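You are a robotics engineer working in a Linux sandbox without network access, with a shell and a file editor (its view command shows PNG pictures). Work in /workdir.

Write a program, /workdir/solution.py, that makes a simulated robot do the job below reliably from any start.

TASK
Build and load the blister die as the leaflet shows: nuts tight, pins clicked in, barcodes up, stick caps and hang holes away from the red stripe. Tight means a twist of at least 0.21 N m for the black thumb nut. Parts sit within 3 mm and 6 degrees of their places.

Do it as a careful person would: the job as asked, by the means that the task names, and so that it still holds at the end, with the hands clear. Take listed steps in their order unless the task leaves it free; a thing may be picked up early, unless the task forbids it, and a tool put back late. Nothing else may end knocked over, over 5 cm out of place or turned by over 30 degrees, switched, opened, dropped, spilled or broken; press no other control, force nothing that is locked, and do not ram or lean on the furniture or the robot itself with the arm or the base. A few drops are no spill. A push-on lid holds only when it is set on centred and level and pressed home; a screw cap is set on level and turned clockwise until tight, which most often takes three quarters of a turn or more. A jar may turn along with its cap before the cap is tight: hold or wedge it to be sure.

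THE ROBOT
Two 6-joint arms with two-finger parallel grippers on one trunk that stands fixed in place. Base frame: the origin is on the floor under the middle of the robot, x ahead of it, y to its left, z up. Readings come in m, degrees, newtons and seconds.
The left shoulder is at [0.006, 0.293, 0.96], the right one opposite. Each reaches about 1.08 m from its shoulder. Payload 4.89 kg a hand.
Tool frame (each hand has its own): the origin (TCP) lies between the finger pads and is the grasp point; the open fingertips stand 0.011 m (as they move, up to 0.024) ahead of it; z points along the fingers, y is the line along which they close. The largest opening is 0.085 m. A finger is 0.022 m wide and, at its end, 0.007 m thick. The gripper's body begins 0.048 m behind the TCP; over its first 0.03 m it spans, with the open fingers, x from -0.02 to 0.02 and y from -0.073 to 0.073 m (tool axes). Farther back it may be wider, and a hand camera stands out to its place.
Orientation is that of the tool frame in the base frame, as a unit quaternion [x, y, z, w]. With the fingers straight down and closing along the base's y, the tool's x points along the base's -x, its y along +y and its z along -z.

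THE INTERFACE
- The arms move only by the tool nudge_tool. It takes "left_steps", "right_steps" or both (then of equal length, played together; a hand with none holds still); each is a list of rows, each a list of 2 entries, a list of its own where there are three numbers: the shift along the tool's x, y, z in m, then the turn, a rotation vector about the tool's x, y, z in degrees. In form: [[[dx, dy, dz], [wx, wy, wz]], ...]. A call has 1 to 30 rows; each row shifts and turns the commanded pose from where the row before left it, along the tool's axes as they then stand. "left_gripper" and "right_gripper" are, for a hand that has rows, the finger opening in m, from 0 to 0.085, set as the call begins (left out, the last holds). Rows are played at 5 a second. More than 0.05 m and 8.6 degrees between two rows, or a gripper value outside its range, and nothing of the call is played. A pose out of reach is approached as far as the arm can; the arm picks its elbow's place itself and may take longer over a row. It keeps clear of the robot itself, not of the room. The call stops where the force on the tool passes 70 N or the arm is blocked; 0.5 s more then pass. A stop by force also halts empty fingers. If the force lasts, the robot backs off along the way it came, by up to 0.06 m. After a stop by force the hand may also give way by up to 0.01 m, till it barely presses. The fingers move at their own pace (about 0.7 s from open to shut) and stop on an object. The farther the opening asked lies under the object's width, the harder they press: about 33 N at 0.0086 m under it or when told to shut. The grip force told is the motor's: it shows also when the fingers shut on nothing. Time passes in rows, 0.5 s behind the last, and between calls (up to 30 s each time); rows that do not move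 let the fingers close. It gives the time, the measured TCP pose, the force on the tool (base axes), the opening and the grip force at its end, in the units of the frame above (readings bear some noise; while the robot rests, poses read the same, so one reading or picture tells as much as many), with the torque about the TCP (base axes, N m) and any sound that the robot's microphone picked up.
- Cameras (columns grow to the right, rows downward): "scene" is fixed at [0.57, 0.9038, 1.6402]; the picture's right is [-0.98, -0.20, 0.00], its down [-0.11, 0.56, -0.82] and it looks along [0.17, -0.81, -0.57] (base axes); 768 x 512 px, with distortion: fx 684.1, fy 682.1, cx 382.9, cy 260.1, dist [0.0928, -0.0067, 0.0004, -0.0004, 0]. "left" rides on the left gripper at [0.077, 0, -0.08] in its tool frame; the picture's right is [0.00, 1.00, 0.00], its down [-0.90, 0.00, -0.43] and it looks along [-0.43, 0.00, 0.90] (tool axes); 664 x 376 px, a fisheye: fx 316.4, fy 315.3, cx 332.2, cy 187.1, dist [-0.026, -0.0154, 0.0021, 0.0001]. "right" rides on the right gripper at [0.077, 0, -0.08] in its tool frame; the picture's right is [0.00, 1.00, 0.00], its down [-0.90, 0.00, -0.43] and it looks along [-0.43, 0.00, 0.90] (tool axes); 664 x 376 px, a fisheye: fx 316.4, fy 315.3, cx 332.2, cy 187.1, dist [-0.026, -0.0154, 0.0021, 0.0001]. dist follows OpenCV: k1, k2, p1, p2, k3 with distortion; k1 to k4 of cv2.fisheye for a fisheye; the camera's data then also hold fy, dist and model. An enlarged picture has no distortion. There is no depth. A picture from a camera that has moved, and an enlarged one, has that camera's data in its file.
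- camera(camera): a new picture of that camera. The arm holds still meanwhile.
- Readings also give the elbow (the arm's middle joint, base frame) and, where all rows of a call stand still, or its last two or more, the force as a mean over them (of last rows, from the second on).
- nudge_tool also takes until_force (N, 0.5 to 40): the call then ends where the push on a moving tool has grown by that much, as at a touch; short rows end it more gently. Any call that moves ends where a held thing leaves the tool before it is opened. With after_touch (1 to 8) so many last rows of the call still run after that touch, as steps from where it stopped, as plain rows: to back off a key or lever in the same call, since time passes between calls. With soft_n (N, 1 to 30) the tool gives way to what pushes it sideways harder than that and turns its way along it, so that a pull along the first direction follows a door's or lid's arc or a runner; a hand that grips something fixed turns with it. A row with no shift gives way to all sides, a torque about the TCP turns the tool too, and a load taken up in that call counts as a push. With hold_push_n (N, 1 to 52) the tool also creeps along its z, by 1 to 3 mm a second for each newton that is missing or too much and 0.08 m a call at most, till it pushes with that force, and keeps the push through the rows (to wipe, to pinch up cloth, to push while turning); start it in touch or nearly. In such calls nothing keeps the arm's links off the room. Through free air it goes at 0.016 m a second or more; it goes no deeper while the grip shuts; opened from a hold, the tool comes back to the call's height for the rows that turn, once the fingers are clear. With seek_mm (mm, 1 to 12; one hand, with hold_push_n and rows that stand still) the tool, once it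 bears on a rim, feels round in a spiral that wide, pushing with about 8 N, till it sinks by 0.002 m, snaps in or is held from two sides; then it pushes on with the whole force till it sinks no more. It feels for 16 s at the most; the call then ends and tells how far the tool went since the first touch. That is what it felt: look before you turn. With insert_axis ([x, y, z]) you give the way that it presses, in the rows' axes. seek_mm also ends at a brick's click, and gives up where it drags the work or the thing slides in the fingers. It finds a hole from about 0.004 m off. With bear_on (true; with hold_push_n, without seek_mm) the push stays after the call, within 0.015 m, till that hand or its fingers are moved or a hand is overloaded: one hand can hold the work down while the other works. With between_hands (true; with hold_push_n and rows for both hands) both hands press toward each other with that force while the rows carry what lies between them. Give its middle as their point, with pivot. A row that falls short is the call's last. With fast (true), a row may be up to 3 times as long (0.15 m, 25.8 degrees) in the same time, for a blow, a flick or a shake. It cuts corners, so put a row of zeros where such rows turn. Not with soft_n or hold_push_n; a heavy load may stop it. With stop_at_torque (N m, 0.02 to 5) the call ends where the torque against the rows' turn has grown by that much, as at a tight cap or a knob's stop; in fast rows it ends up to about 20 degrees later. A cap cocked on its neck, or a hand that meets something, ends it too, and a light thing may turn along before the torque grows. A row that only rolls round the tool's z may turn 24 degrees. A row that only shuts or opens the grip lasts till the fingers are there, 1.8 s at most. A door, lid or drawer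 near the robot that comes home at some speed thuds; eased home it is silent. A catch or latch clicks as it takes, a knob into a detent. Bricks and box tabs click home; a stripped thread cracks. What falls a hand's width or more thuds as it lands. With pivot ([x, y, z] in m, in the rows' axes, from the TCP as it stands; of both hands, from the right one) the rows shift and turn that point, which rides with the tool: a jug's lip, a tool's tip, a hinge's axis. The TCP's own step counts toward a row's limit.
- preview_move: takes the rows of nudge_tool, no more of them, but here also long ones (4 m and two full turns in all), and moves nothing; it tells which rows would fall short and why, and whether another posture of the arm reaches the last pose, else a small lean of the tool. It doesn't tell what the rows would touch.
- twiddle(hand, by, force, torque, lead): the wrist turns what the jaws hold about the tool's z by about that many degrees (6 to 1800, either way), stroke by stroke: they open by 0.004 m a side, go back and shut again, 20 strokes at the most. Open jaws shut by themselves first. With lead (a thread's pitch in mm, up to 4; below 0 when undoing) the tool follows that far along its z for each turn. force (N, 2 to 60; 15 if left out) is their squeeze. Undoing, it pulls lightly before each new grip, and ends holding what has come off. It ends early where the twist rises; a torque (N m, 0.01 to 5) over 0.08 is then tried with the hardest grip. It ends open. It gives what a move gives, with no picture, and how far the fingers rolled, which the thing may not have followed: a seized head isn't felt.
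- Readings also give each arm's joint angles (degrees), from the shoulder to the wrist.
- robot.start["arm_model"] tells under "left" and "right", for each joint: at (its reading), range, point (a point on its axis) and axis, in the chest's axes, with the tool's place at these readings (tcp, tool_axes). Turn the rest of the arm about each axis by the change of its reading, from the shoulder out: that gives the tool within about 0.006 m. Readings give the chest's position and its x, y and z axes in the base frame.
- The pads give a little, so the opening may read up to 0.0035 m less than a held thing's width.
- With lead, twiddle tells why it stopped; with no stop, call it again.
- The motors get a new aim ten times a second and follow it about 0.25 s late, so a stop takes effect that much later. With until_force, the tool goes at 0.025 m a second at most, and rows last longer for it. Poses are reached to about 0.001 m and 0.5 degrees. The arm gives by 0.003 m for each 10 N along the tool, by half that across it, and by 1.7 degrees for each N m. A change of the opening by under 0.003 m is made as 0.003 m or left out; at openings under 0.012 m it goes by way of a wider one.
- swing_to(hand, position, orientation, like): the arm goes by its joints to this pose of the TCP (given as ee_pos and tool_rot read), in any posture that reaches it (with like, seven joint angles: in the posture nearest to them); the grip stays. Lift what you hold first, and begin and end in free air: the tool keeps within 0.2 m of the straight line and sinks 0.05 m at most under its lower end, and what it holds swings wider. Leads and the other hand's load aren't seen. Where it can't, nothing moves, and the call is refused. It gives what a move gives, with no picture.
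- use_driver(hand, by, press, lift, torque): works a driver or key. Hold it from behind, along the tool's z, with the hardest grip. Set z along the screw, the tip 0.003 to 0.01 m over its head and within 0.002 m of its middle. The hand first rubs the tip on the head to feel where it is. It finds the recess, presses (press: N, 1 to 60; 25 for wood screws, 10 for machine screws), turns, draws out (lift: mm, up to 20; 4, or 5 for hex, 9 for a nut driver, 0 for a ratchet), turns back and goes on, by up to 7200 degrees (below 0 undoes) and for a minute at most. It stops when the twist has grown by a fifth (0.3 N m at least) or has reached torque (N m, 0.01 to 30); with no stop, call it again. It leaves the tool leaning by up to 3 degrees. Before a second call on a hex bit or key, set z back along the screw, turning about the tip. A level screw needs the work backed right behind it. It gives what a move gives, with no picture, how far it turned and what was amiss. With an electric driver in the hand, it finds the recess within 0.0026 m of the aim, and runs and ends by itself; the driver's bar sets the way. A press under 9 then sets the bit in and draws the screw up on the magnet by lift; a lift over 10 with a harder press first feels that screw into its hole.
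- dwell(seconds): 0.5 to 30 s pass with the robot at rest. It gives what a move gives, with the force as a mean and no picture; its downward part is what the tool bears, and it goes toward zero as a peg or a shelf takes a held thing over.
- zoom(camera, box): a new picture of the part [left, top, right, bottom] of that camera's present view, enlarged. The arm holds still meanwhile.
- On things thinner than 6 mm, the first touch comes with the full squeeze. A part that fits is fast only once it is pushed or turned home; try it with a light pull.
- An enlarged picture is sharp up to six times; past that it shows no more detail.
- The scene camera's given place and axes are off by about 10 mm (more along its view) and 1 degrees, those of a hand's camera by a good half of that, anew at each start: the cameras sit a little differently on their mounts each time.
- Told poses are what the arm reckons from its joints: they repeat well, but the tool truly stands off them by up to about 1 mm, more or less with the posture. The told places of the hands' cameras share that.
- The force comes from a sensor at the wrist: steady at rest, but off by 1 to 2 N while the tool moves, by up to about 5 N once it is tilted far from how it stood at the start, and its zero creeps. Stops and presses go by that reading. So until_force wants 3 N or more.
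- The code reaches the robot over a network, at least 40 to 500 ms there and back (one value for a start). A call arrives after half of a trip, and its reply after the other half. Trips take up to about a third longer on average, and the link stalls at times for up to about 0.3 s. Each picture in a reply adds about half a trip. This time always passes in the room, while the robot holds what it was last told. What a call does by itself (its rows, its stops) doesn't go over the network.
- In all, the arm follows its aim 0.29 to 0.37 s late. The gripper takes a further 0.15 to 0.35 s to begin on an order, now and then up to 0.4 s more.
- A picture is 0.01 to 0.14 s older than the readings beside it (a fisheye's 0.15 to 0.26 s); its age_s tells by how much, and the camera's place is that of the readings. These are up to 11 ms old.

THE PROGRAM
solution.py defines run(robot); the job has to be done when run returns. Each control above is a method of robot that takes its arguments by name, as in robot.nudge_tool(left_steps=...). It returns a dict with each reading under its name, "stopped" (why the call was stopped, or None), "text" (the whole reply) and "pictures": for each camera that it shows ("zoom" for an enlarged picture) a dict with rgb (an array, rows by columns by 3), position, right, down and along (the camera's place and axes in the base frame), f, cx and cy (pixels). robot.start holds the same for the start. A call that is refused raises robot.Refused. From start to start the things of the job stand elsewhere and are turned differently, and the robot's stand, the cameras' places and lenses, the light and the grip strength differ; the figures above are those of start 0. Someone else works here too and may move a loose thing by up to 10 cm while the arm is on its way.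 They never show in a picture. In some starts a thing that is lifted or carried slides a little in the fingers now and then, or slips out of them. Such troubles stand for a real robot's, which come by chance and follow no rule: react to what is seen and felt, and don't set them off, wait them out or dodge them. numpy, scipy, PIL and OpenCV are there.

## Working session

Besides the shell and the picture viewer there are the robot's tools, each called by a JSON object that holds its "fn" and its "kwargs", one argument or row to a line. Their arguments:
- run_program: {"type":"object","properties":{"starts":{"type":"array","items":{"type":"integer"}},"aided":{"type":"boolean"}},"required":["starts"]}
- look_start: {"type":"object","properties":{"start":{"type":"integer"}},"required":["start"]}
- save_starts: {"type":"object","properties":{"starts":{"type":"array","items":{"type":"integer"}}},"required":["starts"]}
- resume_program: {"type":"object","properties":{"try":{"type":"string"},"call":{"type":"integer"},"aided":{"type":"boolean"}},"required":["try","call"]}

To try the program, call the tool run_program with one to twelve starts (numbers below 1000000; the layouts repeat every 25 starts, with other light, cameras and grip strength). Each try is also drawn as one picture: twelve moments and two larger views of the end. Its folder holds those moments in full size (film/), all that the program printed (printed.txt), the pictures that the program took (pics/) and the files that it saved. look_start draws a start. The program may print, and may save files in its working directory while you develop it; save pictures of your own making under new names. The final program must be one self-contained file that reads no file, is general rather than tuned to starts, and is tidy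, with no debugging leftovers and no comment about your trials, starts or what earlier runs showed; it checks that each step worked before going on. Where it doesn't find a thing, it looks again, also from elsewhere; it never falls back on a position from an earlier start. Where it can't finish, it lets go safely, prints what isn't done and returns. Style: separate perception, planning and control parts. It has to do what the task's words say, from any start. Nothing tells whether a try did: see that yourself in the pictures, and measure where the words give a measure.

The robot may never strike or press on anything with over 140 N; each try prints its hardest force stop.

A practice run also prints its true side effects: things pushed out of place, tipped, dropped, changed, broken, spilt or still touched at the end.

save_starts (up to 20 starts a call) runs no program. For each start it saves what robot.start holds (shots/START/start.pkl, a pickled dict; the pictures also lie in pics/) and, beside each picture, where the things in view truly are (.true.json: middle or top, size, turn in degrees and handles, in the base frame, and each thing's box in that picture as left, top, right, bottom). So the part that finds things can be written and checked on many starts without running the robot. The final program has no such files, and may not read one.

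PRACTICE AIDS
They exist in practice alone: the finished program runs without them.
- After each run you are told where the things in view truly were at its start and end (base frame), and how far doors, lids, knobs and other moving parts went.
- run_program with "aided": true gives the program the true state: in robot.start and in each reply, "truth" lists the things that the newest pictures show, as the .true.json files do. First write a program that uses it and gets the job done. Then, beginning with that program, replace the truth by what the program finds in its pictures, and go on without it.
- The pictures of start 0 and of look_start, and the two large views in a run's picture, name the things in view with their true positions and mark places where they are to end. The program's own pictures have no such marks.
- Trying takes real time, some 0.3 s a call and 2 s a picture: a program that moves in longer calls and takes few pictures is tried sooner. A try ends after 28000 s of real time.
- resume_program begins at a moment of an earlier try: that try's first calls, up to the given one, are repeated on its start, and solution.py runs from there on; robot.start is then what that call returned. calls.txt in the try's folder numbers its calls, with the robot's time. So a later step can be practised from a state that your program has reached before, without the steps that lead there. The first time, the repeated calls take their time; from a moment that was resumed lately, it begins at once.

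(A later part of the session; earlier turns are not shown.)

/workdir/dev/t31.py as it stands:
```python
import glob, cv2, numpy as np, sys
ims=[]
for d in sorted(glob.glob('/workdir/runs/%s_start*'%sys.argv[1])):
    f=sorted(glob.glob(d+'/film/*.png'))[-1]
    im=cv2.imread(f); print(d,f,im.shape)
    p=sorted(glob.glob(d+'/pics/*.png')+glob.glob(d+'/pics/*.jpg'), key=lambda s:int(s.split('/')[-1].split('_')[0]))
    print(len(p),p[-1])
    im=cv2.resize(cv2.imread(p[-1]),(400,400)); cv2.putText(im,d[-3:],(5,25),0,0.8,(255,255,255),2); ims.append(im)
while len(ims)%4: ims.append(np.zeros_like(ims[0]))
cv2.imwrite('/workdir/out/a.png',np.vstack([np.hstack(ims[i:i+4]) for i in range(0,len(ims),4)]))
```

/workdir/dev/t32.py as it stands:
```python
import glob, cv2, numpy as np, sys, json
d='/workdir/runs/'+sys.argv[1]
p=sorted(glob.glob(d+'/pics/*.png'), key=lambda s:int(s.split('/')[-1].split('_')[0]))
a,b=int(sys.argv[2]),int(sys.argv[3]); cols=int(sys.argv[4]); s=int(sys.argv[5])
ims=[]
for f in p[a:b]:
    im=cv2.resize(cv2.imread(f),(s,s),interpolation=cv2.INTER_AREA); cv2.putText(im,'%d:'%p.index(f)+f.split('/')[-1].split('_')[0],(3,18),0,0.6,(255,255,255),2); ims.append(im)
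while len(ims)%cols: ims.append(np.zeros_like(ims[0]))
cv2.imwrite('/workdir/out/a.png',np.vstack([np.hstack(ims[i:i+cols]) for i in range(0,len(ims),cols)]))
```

{"fn": "run_program", "kwargs": {
  "starts": [500,502,505,508,511,514,516,518,521,522]
}}

```text
start 500: the program ran to its end; ended at 1362 s after 915 calls; force stops 0; side effects: none; picture: runs/042_start500/film.png
truly, at the start (base frame, m): nest board middle [0.942, 0.108, 0.765], turned -98.0 degrees; riser bar middle [0.671, 0.084, 0.752], turned -11.0 degrees; trial blister middle [0.755, -0.412, 0.755], turned -88.0 degrees; trial glue stick middle [0.689, -0.732, 0.752], turned 140.0 degrees; trial card middle [0.982, -0.337, 0.758], turned -78.0 degrees; riser bar middle [0.777, 0.095, 0.752], turned -168.0 degrees; trial blister middle [0.72, -0.588, 0.755], turned 18.0 degrees; trial glue stick middle [0.907, -0.65, 0.752], turned 134.0 degrees; trial card middle [0.919, -0.485, 0.758], turned -62.0 degrees; guide pin middle [0.676, -0.031, 0.746], turned 145.0 degrees; guide pin middle [0.787, -0.331, 0.746], turned 34.0 degrees; guide pin middle [0.647, -0.344, 0.746], turned 108.0 degrees; guide pin middle [0.754, -0.106, 0.746], turned -105.0 degrees; guide pin middle [0.729, -0.065, 0.746], turned 152.0 degrees; guide pin middle [0.994, -0.184, 0.746], turned 170.0 degrees; black thumb nut middle [0.797, -0.015, 0.748], turned 172.0 degrees
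truly, at the end (base frame, m): nest board middle [0.861, -0.2, 0.781], turned -90.0 degrees; riser bar middle [0.855, -0.304, 0.764], turned -90.0 degrees; trial blister middle [0.855, -0.235, 0.772], turned -90.0 degrees; trial glue stick middle [0.856, -0.234, 0.772], turned -90.0 degrees; trial card middle [0.854, -0.163, 0.788], turned -91.0 degrees; riser bar middle [0.854, -0.096, 0.764], turned 90.0 degrees; trial blister middle [0.856, -0.163, 0.772], turned 90.0 degrees; trial glue stick middle [0.857, -0.162, 0.772], turned -89.0 degrees; trial card middle [0.854, -0.235, 0.788], turned -90.0 degrees; guide pin middle [0.937, -0.164, 0.792], turned -142.0 degrees; guide pin middle [0.81, -0.199, 0.792], turned -173.0 degrees; guide pin middle [0.81, -0.271, 0.792], turned 162.0 degrees; guide pin middle [0.937, -0.236, 0.792], turned -140.0 degrees; guide pin middle [0.811, -0.128, 0.792], turned 137.0 degrees; guide pin middle [0.9, -0.2, 0.792], turned 102.0 degrees; black thumb nut middle [0.855, -0.304, 0.794], turned 155.0 degrees
Done: the die is built and loaded.

start 502: the program ran to its end; ended at 1357 s after 971 calls; force stops 0; side effects: none; picture: runs/042_start502/film.png
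truly, at the start (base frame, m): nest board middle [0.838, 0.086, 0.765], turned -97.0 degrees; riser bar middle [0.627, 0.047, 0.752], turned 23.0 degrees; trial blister middle [0.7, -0.458, 0.755], turned -92.0 degrees; trial glue stick middle [0.712, -0.603, 0.752], turned -86.0 degrees; trial card middle [0.891, -0.438, 0.758], turned -80.0 degrees; riser bar middle [0.7, 0.08, 0.752], turned 0.0 degrees; trial blister middle [0.736, -0.539, 0.755], turned -85.0 degrees; trial glue stick middle [0.795, -0.715, 0.752], turned -152.0 degrees; trial card middle [0.953, -0.59, 0.758], turned -80.0 degrees; guide pin middle [0.963, -0.122, 0.746], turned 76.0 degrees; guide pin middle [0.699, -0.033, 0.746], turned 75.0 degrees; guide pin middle [0.599, -0.103, 0.746], turned -130.0 degrees; guide pin middle [0.928, -0.268, 0.746], turned -27.0 degrees; guide pin middle [0.646, -0.387, 0.746], turned -50.0 degrees; guide pin middle [0.709, -0.168, 0.746], turned 155.0 degrees; black thumb nut middle [0.711, -0.105, 0.748], turned 45.0 degrees
truly, at the end (base frame, m): nest board middle [0.812, -0.251, 0.781], turned -90.0 degrees; riser bar middle [0.805, -0.147, 0.764], turned -90.0 degrees; trial blister middle [0.806, -0.287, 0.772], turned -90.0 degrees; trial glue stick middle [0.805, -0.214, 0.772], turned -90.0 degrees; trial card middle [0.805, -0.287, 0.788], turned -90.0 degrees; riser bar middle [0.805, -0.355, 0.764], turned -90.0 degrees; trial blister middle [0.806, -0.215, 0.772], turned -90.0 degrees; trial glue stick middle [0.805, -0.286, 0.772], turned -91.0 degrees; trial card middle [0.805, -0.215, 0.788], turned -90.0 degrees; guide pin middle [0.887, -0.287, 0.792], turned -6.0 degrees; guide pin middle [0.888, -0.215, 0.792], turned 166.0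 degrees; guide pin middle [0.76, -0.179, 0.792], turned -9.0 degrees; guide pin middle [0.76, -0.322, 0.792], turned 159.0 degrees; guide pin middle [0.851, -0.251, 0.792], turned 128.0 degrees; guide pin middle [0.761, -0.251, 0.793], turned -167.0 degrees; black thumb nut middle [0.805, -0.146, 0.794], turned 81.0 degrees
Done: the die is built and loaded.

start 505: the program ran to its end; ended at 1488 s after 966 calls; force stops 0; side effects: none; picture: runs/042_start505/film.png
truly, at the start (base frame, m): nest board middle [0.89, 0.103, 0.765], turned -116.0 degrees; riser bar middle [0.64, 0.08, 0.752], turned 0.0 degrees; trial blister middle [0.667, -0.471, 0.755], turned -89.0 degrees; trial glue stick middle [0.719, -0.584, 0.752], turned -16.0 degrees; trial card middle [0.935, -0.488, 0.758], turned -100.0 degrees; riser bar middle [0.903, -0.083, 0.752], turned -87.0 degrees; trial blister middle [0.878, -0.751, 0.755], turned 107.0 degrees; trial glue stick middle [0.712, -0.399, 0.752], turned -90.0 degrees; trial card middle [0.957, -0.601, 0.758], turned -73.0 degrees; guide pin middle [0.696, -0.179, 0.746], turned 55.0 degrees; guide pin middle [0.691, 0.121, 0.746], turned 39.0 degrees; guide pin middle [0.946, -0.306, 0.746], turned 109.0 degrees; guide pin middle [0.705, -0.232, 0.746], turned -104.0 degrees; guide pin middle [0.669, -0.088, 0.746], turned 163.0 degrees; guide pin middle [0.609, -0.415, 0.746], turned -127.0 degrees; black thumb nut middle [0.704, 0.03, 0.748], turned 75.0 degrees
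truly, at the end (base frame, m): nest board middle [0.811, -0.25, 0.781], turned -90.0 degrees; riser bar middle [0.805, -0.354, 0.764], turned -90.0 degrees; trial blister middle [0.806, -0.285, 0.772], turned -90.0 degrees; trial glue stick middle [0.805, -0.213, 0.772], turned -90.0 degrees; trial card middle [0.804, -0.285, 0.788], turned -90.0 degrees; riser bar middle [0.805, -0.147, 0.764], turned -90.0 degrees; trial blister middle [0.805, -0.214, 0.772], turned 90.0 degrees; trial glue stick middle [0.805, -0.285, 0.772], turned -91.0 degrees; trial card middle [0.804, -0.213, 0.788], turned -90.0 degrees; guide pin middle [0.76, -0.321, 0.792], turned 32.0 degrees; guide pin middle [0.887, -0.286, 0.792], turned 49.0 degrees; guide pin middle [0.76, -0.249, 0.792], turned 94.0 degrees; guide pin middle [0.85, -0.25, 0.793], turned 113.0 degrees; guide pin middle [0.76, -0.178, 0.792], turned -127.0 degrees; guide pin middle [0.887, -0.214, 0.792], turned -177.0 degrees; black thumb nut middle [0.805, -0.146, 0.794], turned 64.0 degrees
Trying again: the right arm fell short of its aim
Done: the die is built and loaded.

start 508: the program ran to its end; ended at 1377 s after 953 calls; force stops 0; side effects: none; picture: runs/042_start508/film.png
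truly, at the start (base frame, m): nest board middle [0.874, 0.121, 0.765], turned -78.0 degrees; riser bar middle [0.628, 0.157, 0.752], turned 1.0 degrees; trial blister middle [0.686, -0.392, 0.755], turned -95.0 degrees; trial glue stick middle [0.824, -0.635, 0.752], turned 159.0 degrees; trial card middle [0.867, -0.437, 0.758], turned -105.0 degrees; riser bar middle [0.677, 0.189, 0.752], turned 179.0 degrees; trial blister middle [0.638, -0.519, 0.755], turned -26.0 degrees; trial glue stick middle [0.653, -0.646, 0.752], turned 111.0 degrees; trial card middle [0.953, -0.542, 0.758], turned -96.0 degrees; guide pin middle [0.579, 0.15, 0.746], turned -66.0 degrees; guide pin middle [0.947, -0.34, 0.746], turned 31.0 degrees; guide pin middle [0.983, -0.132, 0.746], turned -87.0 degrees; guide pin middle [0.714, -0.225, 0.746], turned 97.0 degrees; guide pin middle [0.78, -0.535, 0.746], turned -10.0 degrees; guide pin middle [0.922, -0.215, 0.746], turned -145.0 degrees; black thumb nut middle [0.724, -0.047, 0.748], turned -11.0 degrees
truly, at the end (base frame, m): nest board middle [0.811, -0.2, 0.781], turned -90.0 degrees; riser bar middle [0.806, -0.096, 0.764], turned -90.0 degrees; trial blister middle [0.805, -0.234, 0.772], turned -90.0 degrees; trial glue stick middle [0.804, -0.235, 0.772], turned -90.0 degrees; trial card middle [0.87, -0.422, 0.762], turned -100.0 degrees; riser bar middle [0.804, -0.303, 0.764], turned 90.0 degrees; trial blister middle [0.805, -0.163, 0.772], turned -90.0 degrees; trial glue stick middle [0.805, -0.163, 0.772], turned -90.0 degrees; trial card middle [0.88, -0.377, 0.746], turned -97.0 degrees; guide pin middle [0.886, -0.236, 0.792], turned 109.0 degrees; guide pin middle [0.76, -0.199, 0.792], turned -161.0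 degrees; guide pin middle [0.85, -0.2, 0.792], turned 71.0 degrees; guide pin middle [0.759, -0.271, 0.792], turned -168.0 degrees; guide pin middle [0.76, -0.128, 0.793], turned 177.0 degrees; guide pin middle [0.887, -0.164, 0.792], turned 20.0 degrees; black thumb nut middle [0.805, -0.096, 0.794], turned -70.0 degrees
Trying again: a card doesn't go into its nest
Trying again: the right arm was stopped in row 9 (right hand): the held thing left the tool; the commanded pose is now the measured one
Giving up: no card can be reached
Not done: card 1 of 2, card 2 of 2

start 511: the program ran to its end; ended at 1749 s after 1055 calls; force stops 0; side effects: none; picture: runs/042_start511/film.png
truly, at the start (base frame, m): nest board middle [0.894, 0.079, 0.765], turned -87.0 degrees; riser bar middle [0.633, -0.039, 0.752], turned 27.0 degrees; trial blister middle [0.734, -0.418, 0.755], turned -85.0 degrees; trial glue stick middle [0.715, -0.627, 0.752], turned 108.0 degrees; trial card middle [0.914, -0.387, 0.758], turned -58.0 degrees; riser bar middle [0.703, 0.153, 0.752], turned 12.0 degrees; trial blister middle [0.667, -0.515, 0.755], turned -76.0 degrees; trial glue stick middle [0.72, -0.78, 0.752], turned -8.0 degrees; trial card middle [0.869, -0.534, 0.758], turned -68.0 degrees; guide pin middle [0.583, 0.133, 0.746], turned 10.0 degrees; guide pin middle [0.989, -0.206, 0.746], turned -165.0 degrees; guide pin middle [0.712, -0.311, 0.746], turned 156.0 degrees; guide pin middle [0.927, -0.228, 0.746], turned 5.0 degrees; guide pin middle [0.736, -0.1, 0.746], turned -92.0 degrees; guide pin middle [0.593, -0.182, 0.746], turned 155.0 degrees; black thumb nut middle [0.966, -0.08, 0.748], turned 73.0 degrees
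truly, at the end (base frame, m): nest board middle [0.812, -0.25, 0.781], turned -90.0 degrees; riser bar middle [0.805, -0.146, 0.764], turned 90.0 degrees; trial blister middle [0.806, -0.285, 0.772], turned -90.0 degrees; trial glue stick middle [0.805, -0.214, 0.772], turned -90.0 degrees; trial card middle [0.805, -0.214, 0.788], turned -89.0 degrees; riser bar middle [0.805, -0.353, 0.764], turned -90.0 degrees; trial blister middle [0.805, -0.214, 0.772], turned -90.0 degrees; trial glue stick middle [0.805, -0.284, 0.772], turned -89.0 degrees; trial card middle [0.806, -0.285, 0.788], turned -90.0 degrees; guide pin middle [0.761, -0.321, 0.792], turned 32.0 degrees; guide pin middle [0.888, -0.214, 0.792], turned 123.0 degrees; guide pin middle [0.761, -0.178, 0.792], turned 139.0 degrees; guide pin middle [0.888, -0.286, 0.792], turned 161.0 degrees; guide pin middle [0.851, -0.25, 0.792], turned 125.0 degrees; guide pin middle [0.761, -0.25, 0.793], turned -179.0 degrees; black thumb nut middle [0.805, -0.146, 0.794], turned 80.0 degrees
Trying again: a guide pin doesn't find its hole in the board
Trying again: a blister has slipped out of the fingers
Done: the die is built and loaded.

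start 514: the program ran to its end; ended at 1685 s after 1029 calls; force stops 0; side effects: none; picture: runs/042_start514/film.png
truly, at the start (base frame, m): nest board middle [0.855, 0.1, 0.765], turned -86.0 degrees; riser bar middle [0.668, 0.11, 0.752], turned 169.0 degrees; trial blister middle [0.736, -0.551, 0.755], turned -64.0 degrees; trial glue stick middle [0.794, -0.704, 0.752], turned 46.0 degrees; trial card middle [0.907, -0.461, 0.758], turned -111.0 degrees; riser bar middle [0.715, -0.057, 0.752], turned 7.0 degrees; trial blister middle [0.651, -0.753, 0.755], turned -74.0 degrees; trial glue stick middle [0.898, -0.722, 0.752], turned -174.0 degrees; trial card middle [0.937, -0.591, 0.758], turned -105.0 degrees; guide pin middle [0.646, -0.026, 0.746], turned -43.0 degrees; guide pin middle [0.648, -0.396, 0.746], turned 55.0 degrees; guide pin middle [0.885, -0.381, 0.746], turned -127.0 degrees; guide pin middle [0.599, -0.352, 0.746], turned 1.0 degrees; guide pin middle [0.903, -0.074, 0.746], turned 80.0 degrees; guide pin middle [0.769, -0.125, 0.746], turned 91.0 degrees; black thumb nut middle [0.707, -0.306, 0.748], turned 63.0 degrees
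truly, at the end (base frame, m): nest board middle [0.811, -0.251, 0.781], turned -90.0 degrees; riser bar middle [0.805, -0.355, 0.764], turned 90.0 degrees; trial blister middle [0.806, -0.287, 0.772], turned -90.0 degrees; trial glue stick middle [0.804, -0.215, 0.772], turned -91.0 degrees; trial card middle [0.805, -0.215, 0.788], turned -90.0 degrees; riser bar middle [0.804, -0.146, 0.764], turned -90.0 degrees; trial blister middle [0.805, -0.215, 0.772], turned -90.0 degrees; trial glue stick middle [0.805, -0.287, 0.772], turned -90.0 degrees; trial card middle [0.805, -0.286, 0.788], turned -90.0 degrees; guide pin middle [0.85, -0.251, 0.792], turned 55.0 degrees; guide pin middle [0.76, -0.179, 0.792], turned -16.0 degrees; guide pin middle [0.761, -0.322, 0.792], turned 41.0 degrees; guide pin middle [0.887, -0.215, 0.792], turned -161.0 degrees; guide pin middle [0.887, -0.286, 0.792], turned -161.0 degrees; guide pin middle [0.76, -0.251, 0.792], turned 117.0 degrees; black thumb nut middle [0.805, -0.354, 0.794], turned 59.0 degrees
Trying again: the right arm was stopped in row 5 (right hand): the held thing left the tool; the commanded pose is now the measured one
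Trying again: a nest board has slipped out of the fingers
Done: the die is built and loaded.

start 516: the program ran to its end; ended at 1835 s after 1117 calls; force stops 0; side effects: none; picture: runs/042_start516/film.png
truly, at the start (base frame, m): nest board middle [0.949, 0.132, 0.765], turned -74.0 degrees; riser bar middle [0.681, 0.115, 0.752], turned -17.0 degrees; trial blister middle [0.741, -0.394, 0.755], turned -85.0 degrees; trial glue stick middle [0.737, -0.552, 0.752], turned 106.0 degrees; trial card middle [0.903, -0.406, 0.758], turned -88.0 degrees; riser bar middle [0.756, 0.134, 0.752], turned 5.0 degrees; trial blister middle [0.733, -0.467, 0.755], turned -91.0 degrees; trial glue stick middle [0.707, -0.687, 0.752], turned 134.0 degrees; trial card middle [0.991, -0.546, 0.758], turned -92.0 degrees; guide pin middle [0.688, 0.012, 0.746], turned -1.0 degrees; guide pin middle [0.734, -0.28, 0.746], turned 140.0 degrees; guide pin middle [0.748, -0.076, 0.746], turned -53.0 degrees; guide pin middle [0.64, -0.185, 0.746], turned 129.0 degrees; guide pin middle [0.779, -0.336, 0.746], turned -2.0 degrees; guide pin middle [0.982, -0.483, 0.746], turned 126.0 degrees; black thumb nut middle [0.818, -0.054, 0.748], turned 47.0 degrees
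truly, at the end (base frame, m): nest board middle [0.862, -0.201, 0.781], turned -90.0 degrees; riser bar middle [0.855, -0.305, 0.764], turned -90.0 degrees; trial blister middle [0.856, -0.238, 0.772], turned -90.0 degrees; trial glue stick middle [0.855, -0.165, 0.772], turned -90.0 degrees; trial card middle [0.855, -0.237, 0.788], turned -90.0 degrees; riser bar middle [0.855, -0.097, 0.764], turned -90.0 degrees; trial blister middle [0.856, -0.166, 0.772], turned -90.0 degrees; trial glue stick middle [0.855, -0.237, 0.772], turned -90.0 degrees; trial card middle [0.855, -0.166, 0.788], turned -90.0 degrees; guide pin middle [0.811, -0.201, 0.792], turned 125.0 degrees; guide pin middle [0.811, -0.13, 0.792], turned -61.0 degrees; guide pin middle [0.901, -0.201, 0.792], turned 131.0 degrees; guide pin middle [0.938, -0.165, 0.792], turned 115.0 degrees; guide pin middle [0.938, -0.237, 0.792], turned 42.0 degrees; guide pin middle [0.811, -0.273, 0.792], turned 173.0 degrees; black thumb nut middle [0.855, -0.096, 0.794], turned 132.0 degrees
Trying again: the right arm was stopped in row 15 (right hand): the held thing left the tool; the commanded pose is now the measured one
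Trying again: a standing guide pin has slipped out of the fingers
Done: the die is built and loaded.

start 518: the program ran to its end; ended at 1450 s after 996 calls; force stops 0; side effects: none; picture: runs/042_start518/film.png
truly, at the start (base frame, m): nest board middle [1.007, 0.114, 0.765], turned -95.0 degrees; riser bar middle [0.755, 0.174, 0.752], turned 4.0 degrees; trial blister middle [0.811, -0.413, 0.755], turned -70.0 degrees; trial glue stick middle [0.914, -0.647, 0.752], turned 110.0 degrees; trial card middle [0.979, -0.383, 0.758], turned -127.0 degrees; riser bar middle [0.835, 0.111, 0.752], turned -18.0 degrees; trial blister middle [0.803, -0.602, 0.755], turned -11.0 degrees; trial glue stick middle [0.71, -0.657, 0.752], turned -13.0 degrees; trial card middle [0.955, -0.56, 0.758], turned -91.0 degrees; guide pin middle [0.815, -0.324, 0.746], turned -14.0 degrees; guide pin middle [0.7, -0.412, 0.746], turned 57.0 degrees; guide pin middle [1.05, -0.161, 0.746], turned 106.0 degrees; guide pin middle [0.836, 0.002, 0.746], turned -83.0 degrees; guide pin middle [0.814, -0.236, 0.746], turned -85.0 degrees; guide pin middle [0.695, -0.258, 0.746], turned -6.0 degrees; black thumb nut middle [0.759, -0.054, 0.748], turned 175.0 degrees
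truly, at the end (base frame, m): nest board middle [0.911, -0.199, 0.781], turned -90.0 degrees; riser bar middle [0.905, -0.304, 0.764], turned -90.0 degrees; trial blister middle [0.905, -0.236, 0.772], turned -90.0 degrees; trial glue stick middle [0.905, -0.163, 0.772], turned -90.0 degrees; trial card middle [0.905, -0.163, 0.788], turned -90.0 degrees; riser bar middle [0.905, -0.096, 0.764], turned -90.0 degrees; trial blister middle [0.906, -0.164, 0.772], turned 90.0 degrees; trial glue stick middle [0.905, -0.237, 0.772], turned -90.0 degrees; trial card middle [0.905, -0.235, 0.788], turned -89.0 degrees; guide pin middle [0.859, -0.128, 0.792], turned 159.0 degrees; guide pin middle [0.987, -0.163, 0.793], turned 76.0 degrees; guide pin middle [0.95, -0.199, 0.793], turned -174.0 degrees; guide pin middle [0.86, -0.199, 0.792], turned 164.0 degrees; guide pin middle [0.86, -0.271, 0.791], turned 68.0 degrees; guide pin middle [0.987, -0.235, 0.792], turned -125.0 degrees; black thumb nut middle [0.905, -0.096, 0.794], turned 165.0 degrees
Trying again: the fingers didn't shut on a blister as they should
Done: the die is built and loaded.

start 521: the program ran to its end; ended at 1611 s after 1062 calls; force stops 0; side effects: none; picture: runs/042_start521/film.png
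truly, at the start (base frame, m): nest board middle [0.89, 0.151, 0.765], turned -79.0 degrees; riser bar middle [0.672, 0.066, 0.752], turned 33.0 degrees; trial blister middle [0.728, -0.432, 0.755], turned -159.0 degrees; trial glue stick middle [0.718, -0.544, 0.752], turned -98.0 degrees; trial card middle [0.868, -0.405, 0.758], turned -92.0 degrees; riser bar middle [0.75, 0.13, 0.752], turned 0.0 degrees; trial blister middle [0.886, -0.658, 0.755], turned -88.0 degrees; trial glue stick middle [0.745, -0.607, 0.752], turned 83.0 degrees; trial card middle [0.98, -0.525, 0.758], turned -86.0 degrees; guide pin middle [0.924, -0.064, 0.746], turned -19.0 degrees; guide pin middle [0.974, -0.066, 0.746], turned -50.0 degrees; guide pin middle [1.0, -0.335, 0.746], turned -89.0 degrees; guide pin middle [0.83, -0.485, 0.746], turned -19.0 degrees; guide pin middle [0.656, -0.183, 0.746], turned -95.0 degrees; guide pin middle [0.762, -0.25, 0.746], turned -73.0 degrees; black thumb nut middle [0.8, -0.034, 0.748], turned 162.0 degrees
truly, at the end (base frame, m): nest board middle [0.861, -0.2, 0.781], turned -90.0 degrees; riser bar middle [0.854, -0.096, 0.764], turned 90.0 degrees; trial blister middle [0.854, -0.165, 0.772], turned -90.0 degrees; trial glue stick middle [0.855, -0.237, 0.772], turned -90.0 degrees; trial card middle [0.855, -0.237, 0.788], turned -89.0 degrees; riser bar middle [0.855, -0.305, 0.764], turned -90.0 degrees; trial blister middle [0.855, -0.237, 0.772], turned -90.0 degrees; trial glue stick middle [0.854, -0.166, 0.772], turned -89.0 degrees; trial card middle [0.856, -0.165, 0.788], turned -90.0 degrees; guide pin middle [0.81, -0.201, 0.792], turned 146.0 degrees; guide pin middle [0.937, -0.236, 0.792], turned 114.0 degrees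; guide pin middle [0.81, -0.272, 0.792], turned 28.0 degrees; guide pin middle [0.81, -0.129, 0.792], turned 93.0 degrees; guide pin middle [0.937, -0.164, 0.792], turned 144.0 degrees; guide pin middle [0.9, -0.2, 0.792], turned 68.0 degrees; black thumb nut middle [0.855, -0.096, 0.794], turned 121.0 degrees
Trying again: the right arm was stopped in row 2 (right hand): the held thing left the tool; the commanded pose is now the measured one
Done: the die is built and loaded.

start 522: the program ran to its end; ended at 1469 s after 964 calls; force stops 0; side effects: none; picture: runs/042_start522/film.png
truly, at the start (base frame, m): nest board middle [0.964, 0.096, 0.765], turned -78.0 degrees; riser bar middle [0.707, 0.097, 0.752], turned 1.0 degrees; trial blister middle [0.823, -0.446, 0.755], turned 7.0 degrees; trial glue stick middle [0.686, -0.516, 0.752], turned 179.0 degrees; trial card middle [0.996, -0.349, 0.758], turned -97.0 degrees; riser bar middle [0.793, 0.154, 0.752], turned 7.0 degrees; trial blister middle [0.729, -0.725, 0.755], turned 48.0 degrees; trial glue stick middle [0.891, -0.61, 0.752], turned 71.0 degrees; trial card middle [0.978, -0.488, 0.758], turned -70.0 degrees; guide pin middle [0.67, 0.233, 0.746], turned -54.0 degrees; guide pin middle [1.035, -0.082, 0.746], turned 156.0 degrees; guide pin middle [0.639, -0.275, 0.746], turned -91.0 degrees; guide pin middle [0.663, -0.419, 0.746], turned -37.0 degrees; guide pin middle [0.675, -0.374, 0.746], turned 170.0 degrees; guide pin middle [0.76, -0.208, 0.746], turned -60.0 degrees; black thumb nut middle [0.756, -0.016, 0.748], turned 104.0 degrees
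truly, at the end (base frame, m): nest board middle [0.861, -0.201, 0.781], turned -90.0 degrees; riser bar middle [0.856, -0.304, 0.764], turned -90.0 degrees; trial blister middle [0.855, -0.165, 0.772], turned 90.0 degrees; trial glue stick middle [0.854, -0.237, 0.772], turned -90.0 degrees; trial card middle [0.855, -0.165, 0.788], turned -90.0 degrees; riser bar middle [0.856, -0.096, 0.764], turned -90.0 degrees; trial blister middle [0.856, -0.237, 0.772], turned 90.0 degrees; trial glue stick middle [0.854, -0.165, 0.772], turned -90.0 degrees; trial card middle [0.855, -0.237, 0.788], turned -90.0 degrees; guide pin middle [0.81, -0.129, 0.792], turned 138.0 degrees; guide pin middle [0.81, -0.201, 0.792], turned 124.0 degrees; guide pin middle [0.9, -0.201, 0.791], turned 174.0 degrees; guide pin middle [0.937, -0.237, 0.791], turned 63.0 degrees; guide pin middle [0.937, -0.165, 0.792], turned -44.0 degrees; guide pin middle [0.81, -0.272, 0.793], turned 80.0 degrees; black thumb nut middle [0.855, -0.304, 0.794], turned 82.0 degrees
Done: the die is built and loaded.
```

```bash
cd /workdir; for d in runs/042_*; do cmp solution.py $d/solution.py || echo differs $d; done; awk 'length>120' solution.py | wc -l; grep -n "open(\|pickle\|truth\|imwrite\|TODO" solution.py; python3 dev/t31.py 042 >/dev/null; cp out/a.png out/b.png; n=$(ls runs/042_start508/pics/*.png | wc -l); python3 dev/t32.py 042_start508 $((n-15)) $n 5 310
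```

```text
0
```

View /workdir/out/b.png

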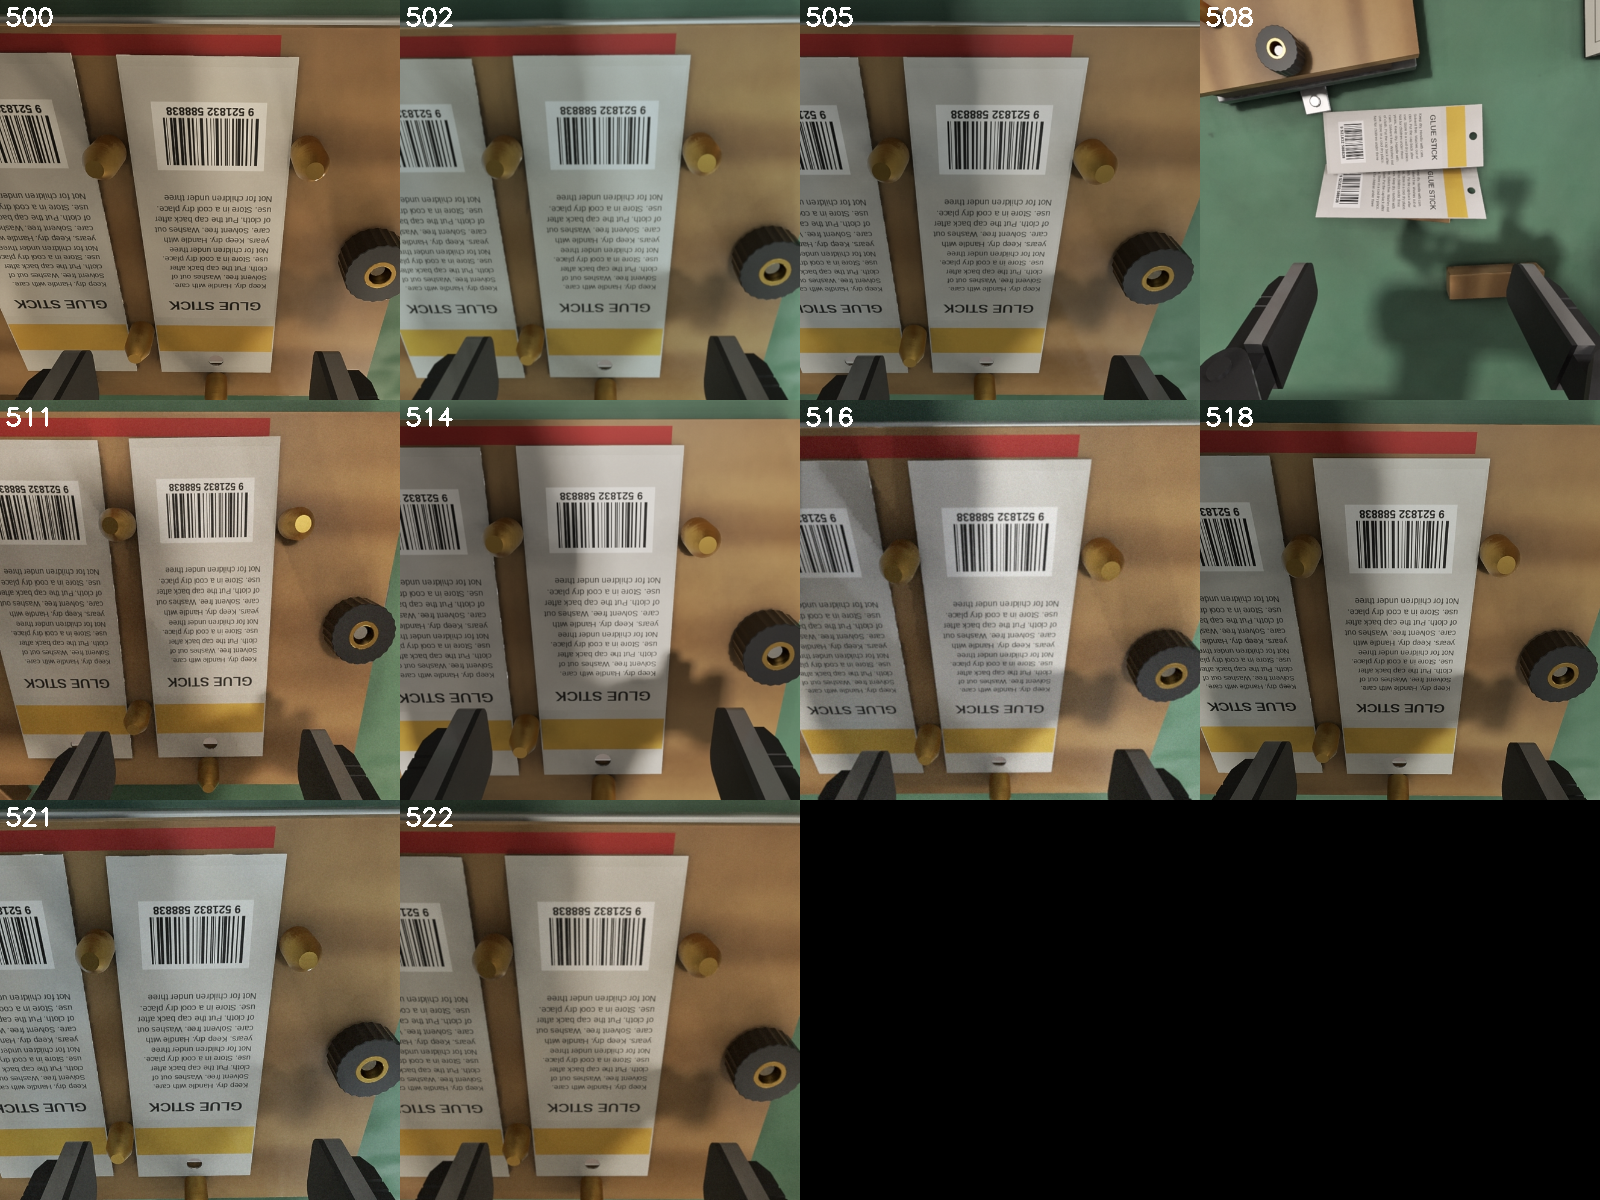

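View /workdir/out/a.png

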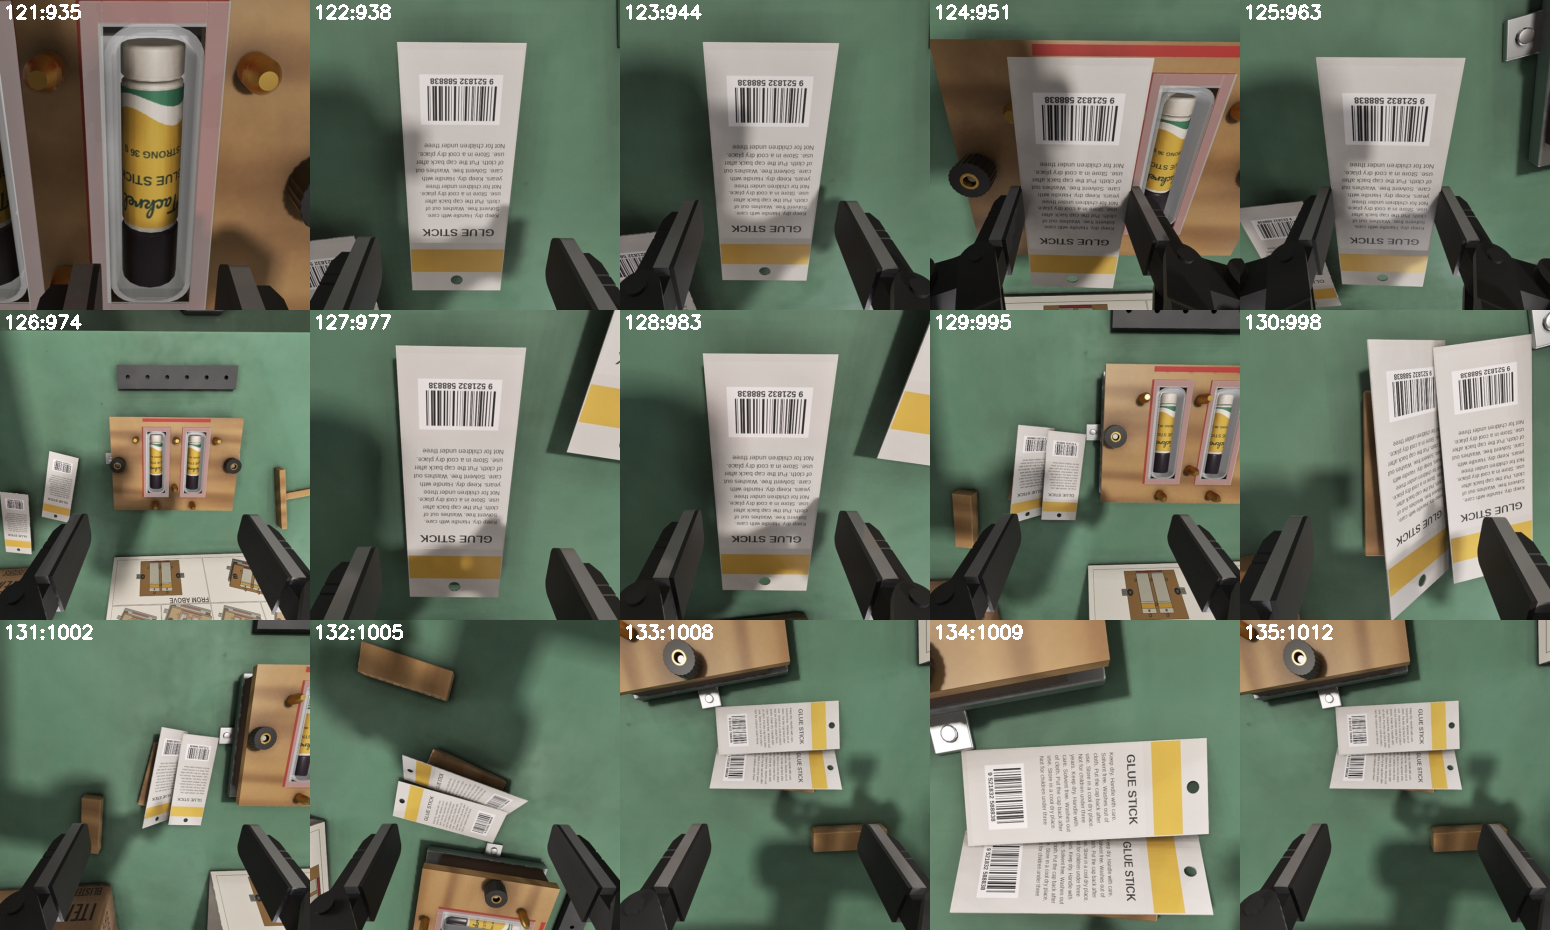

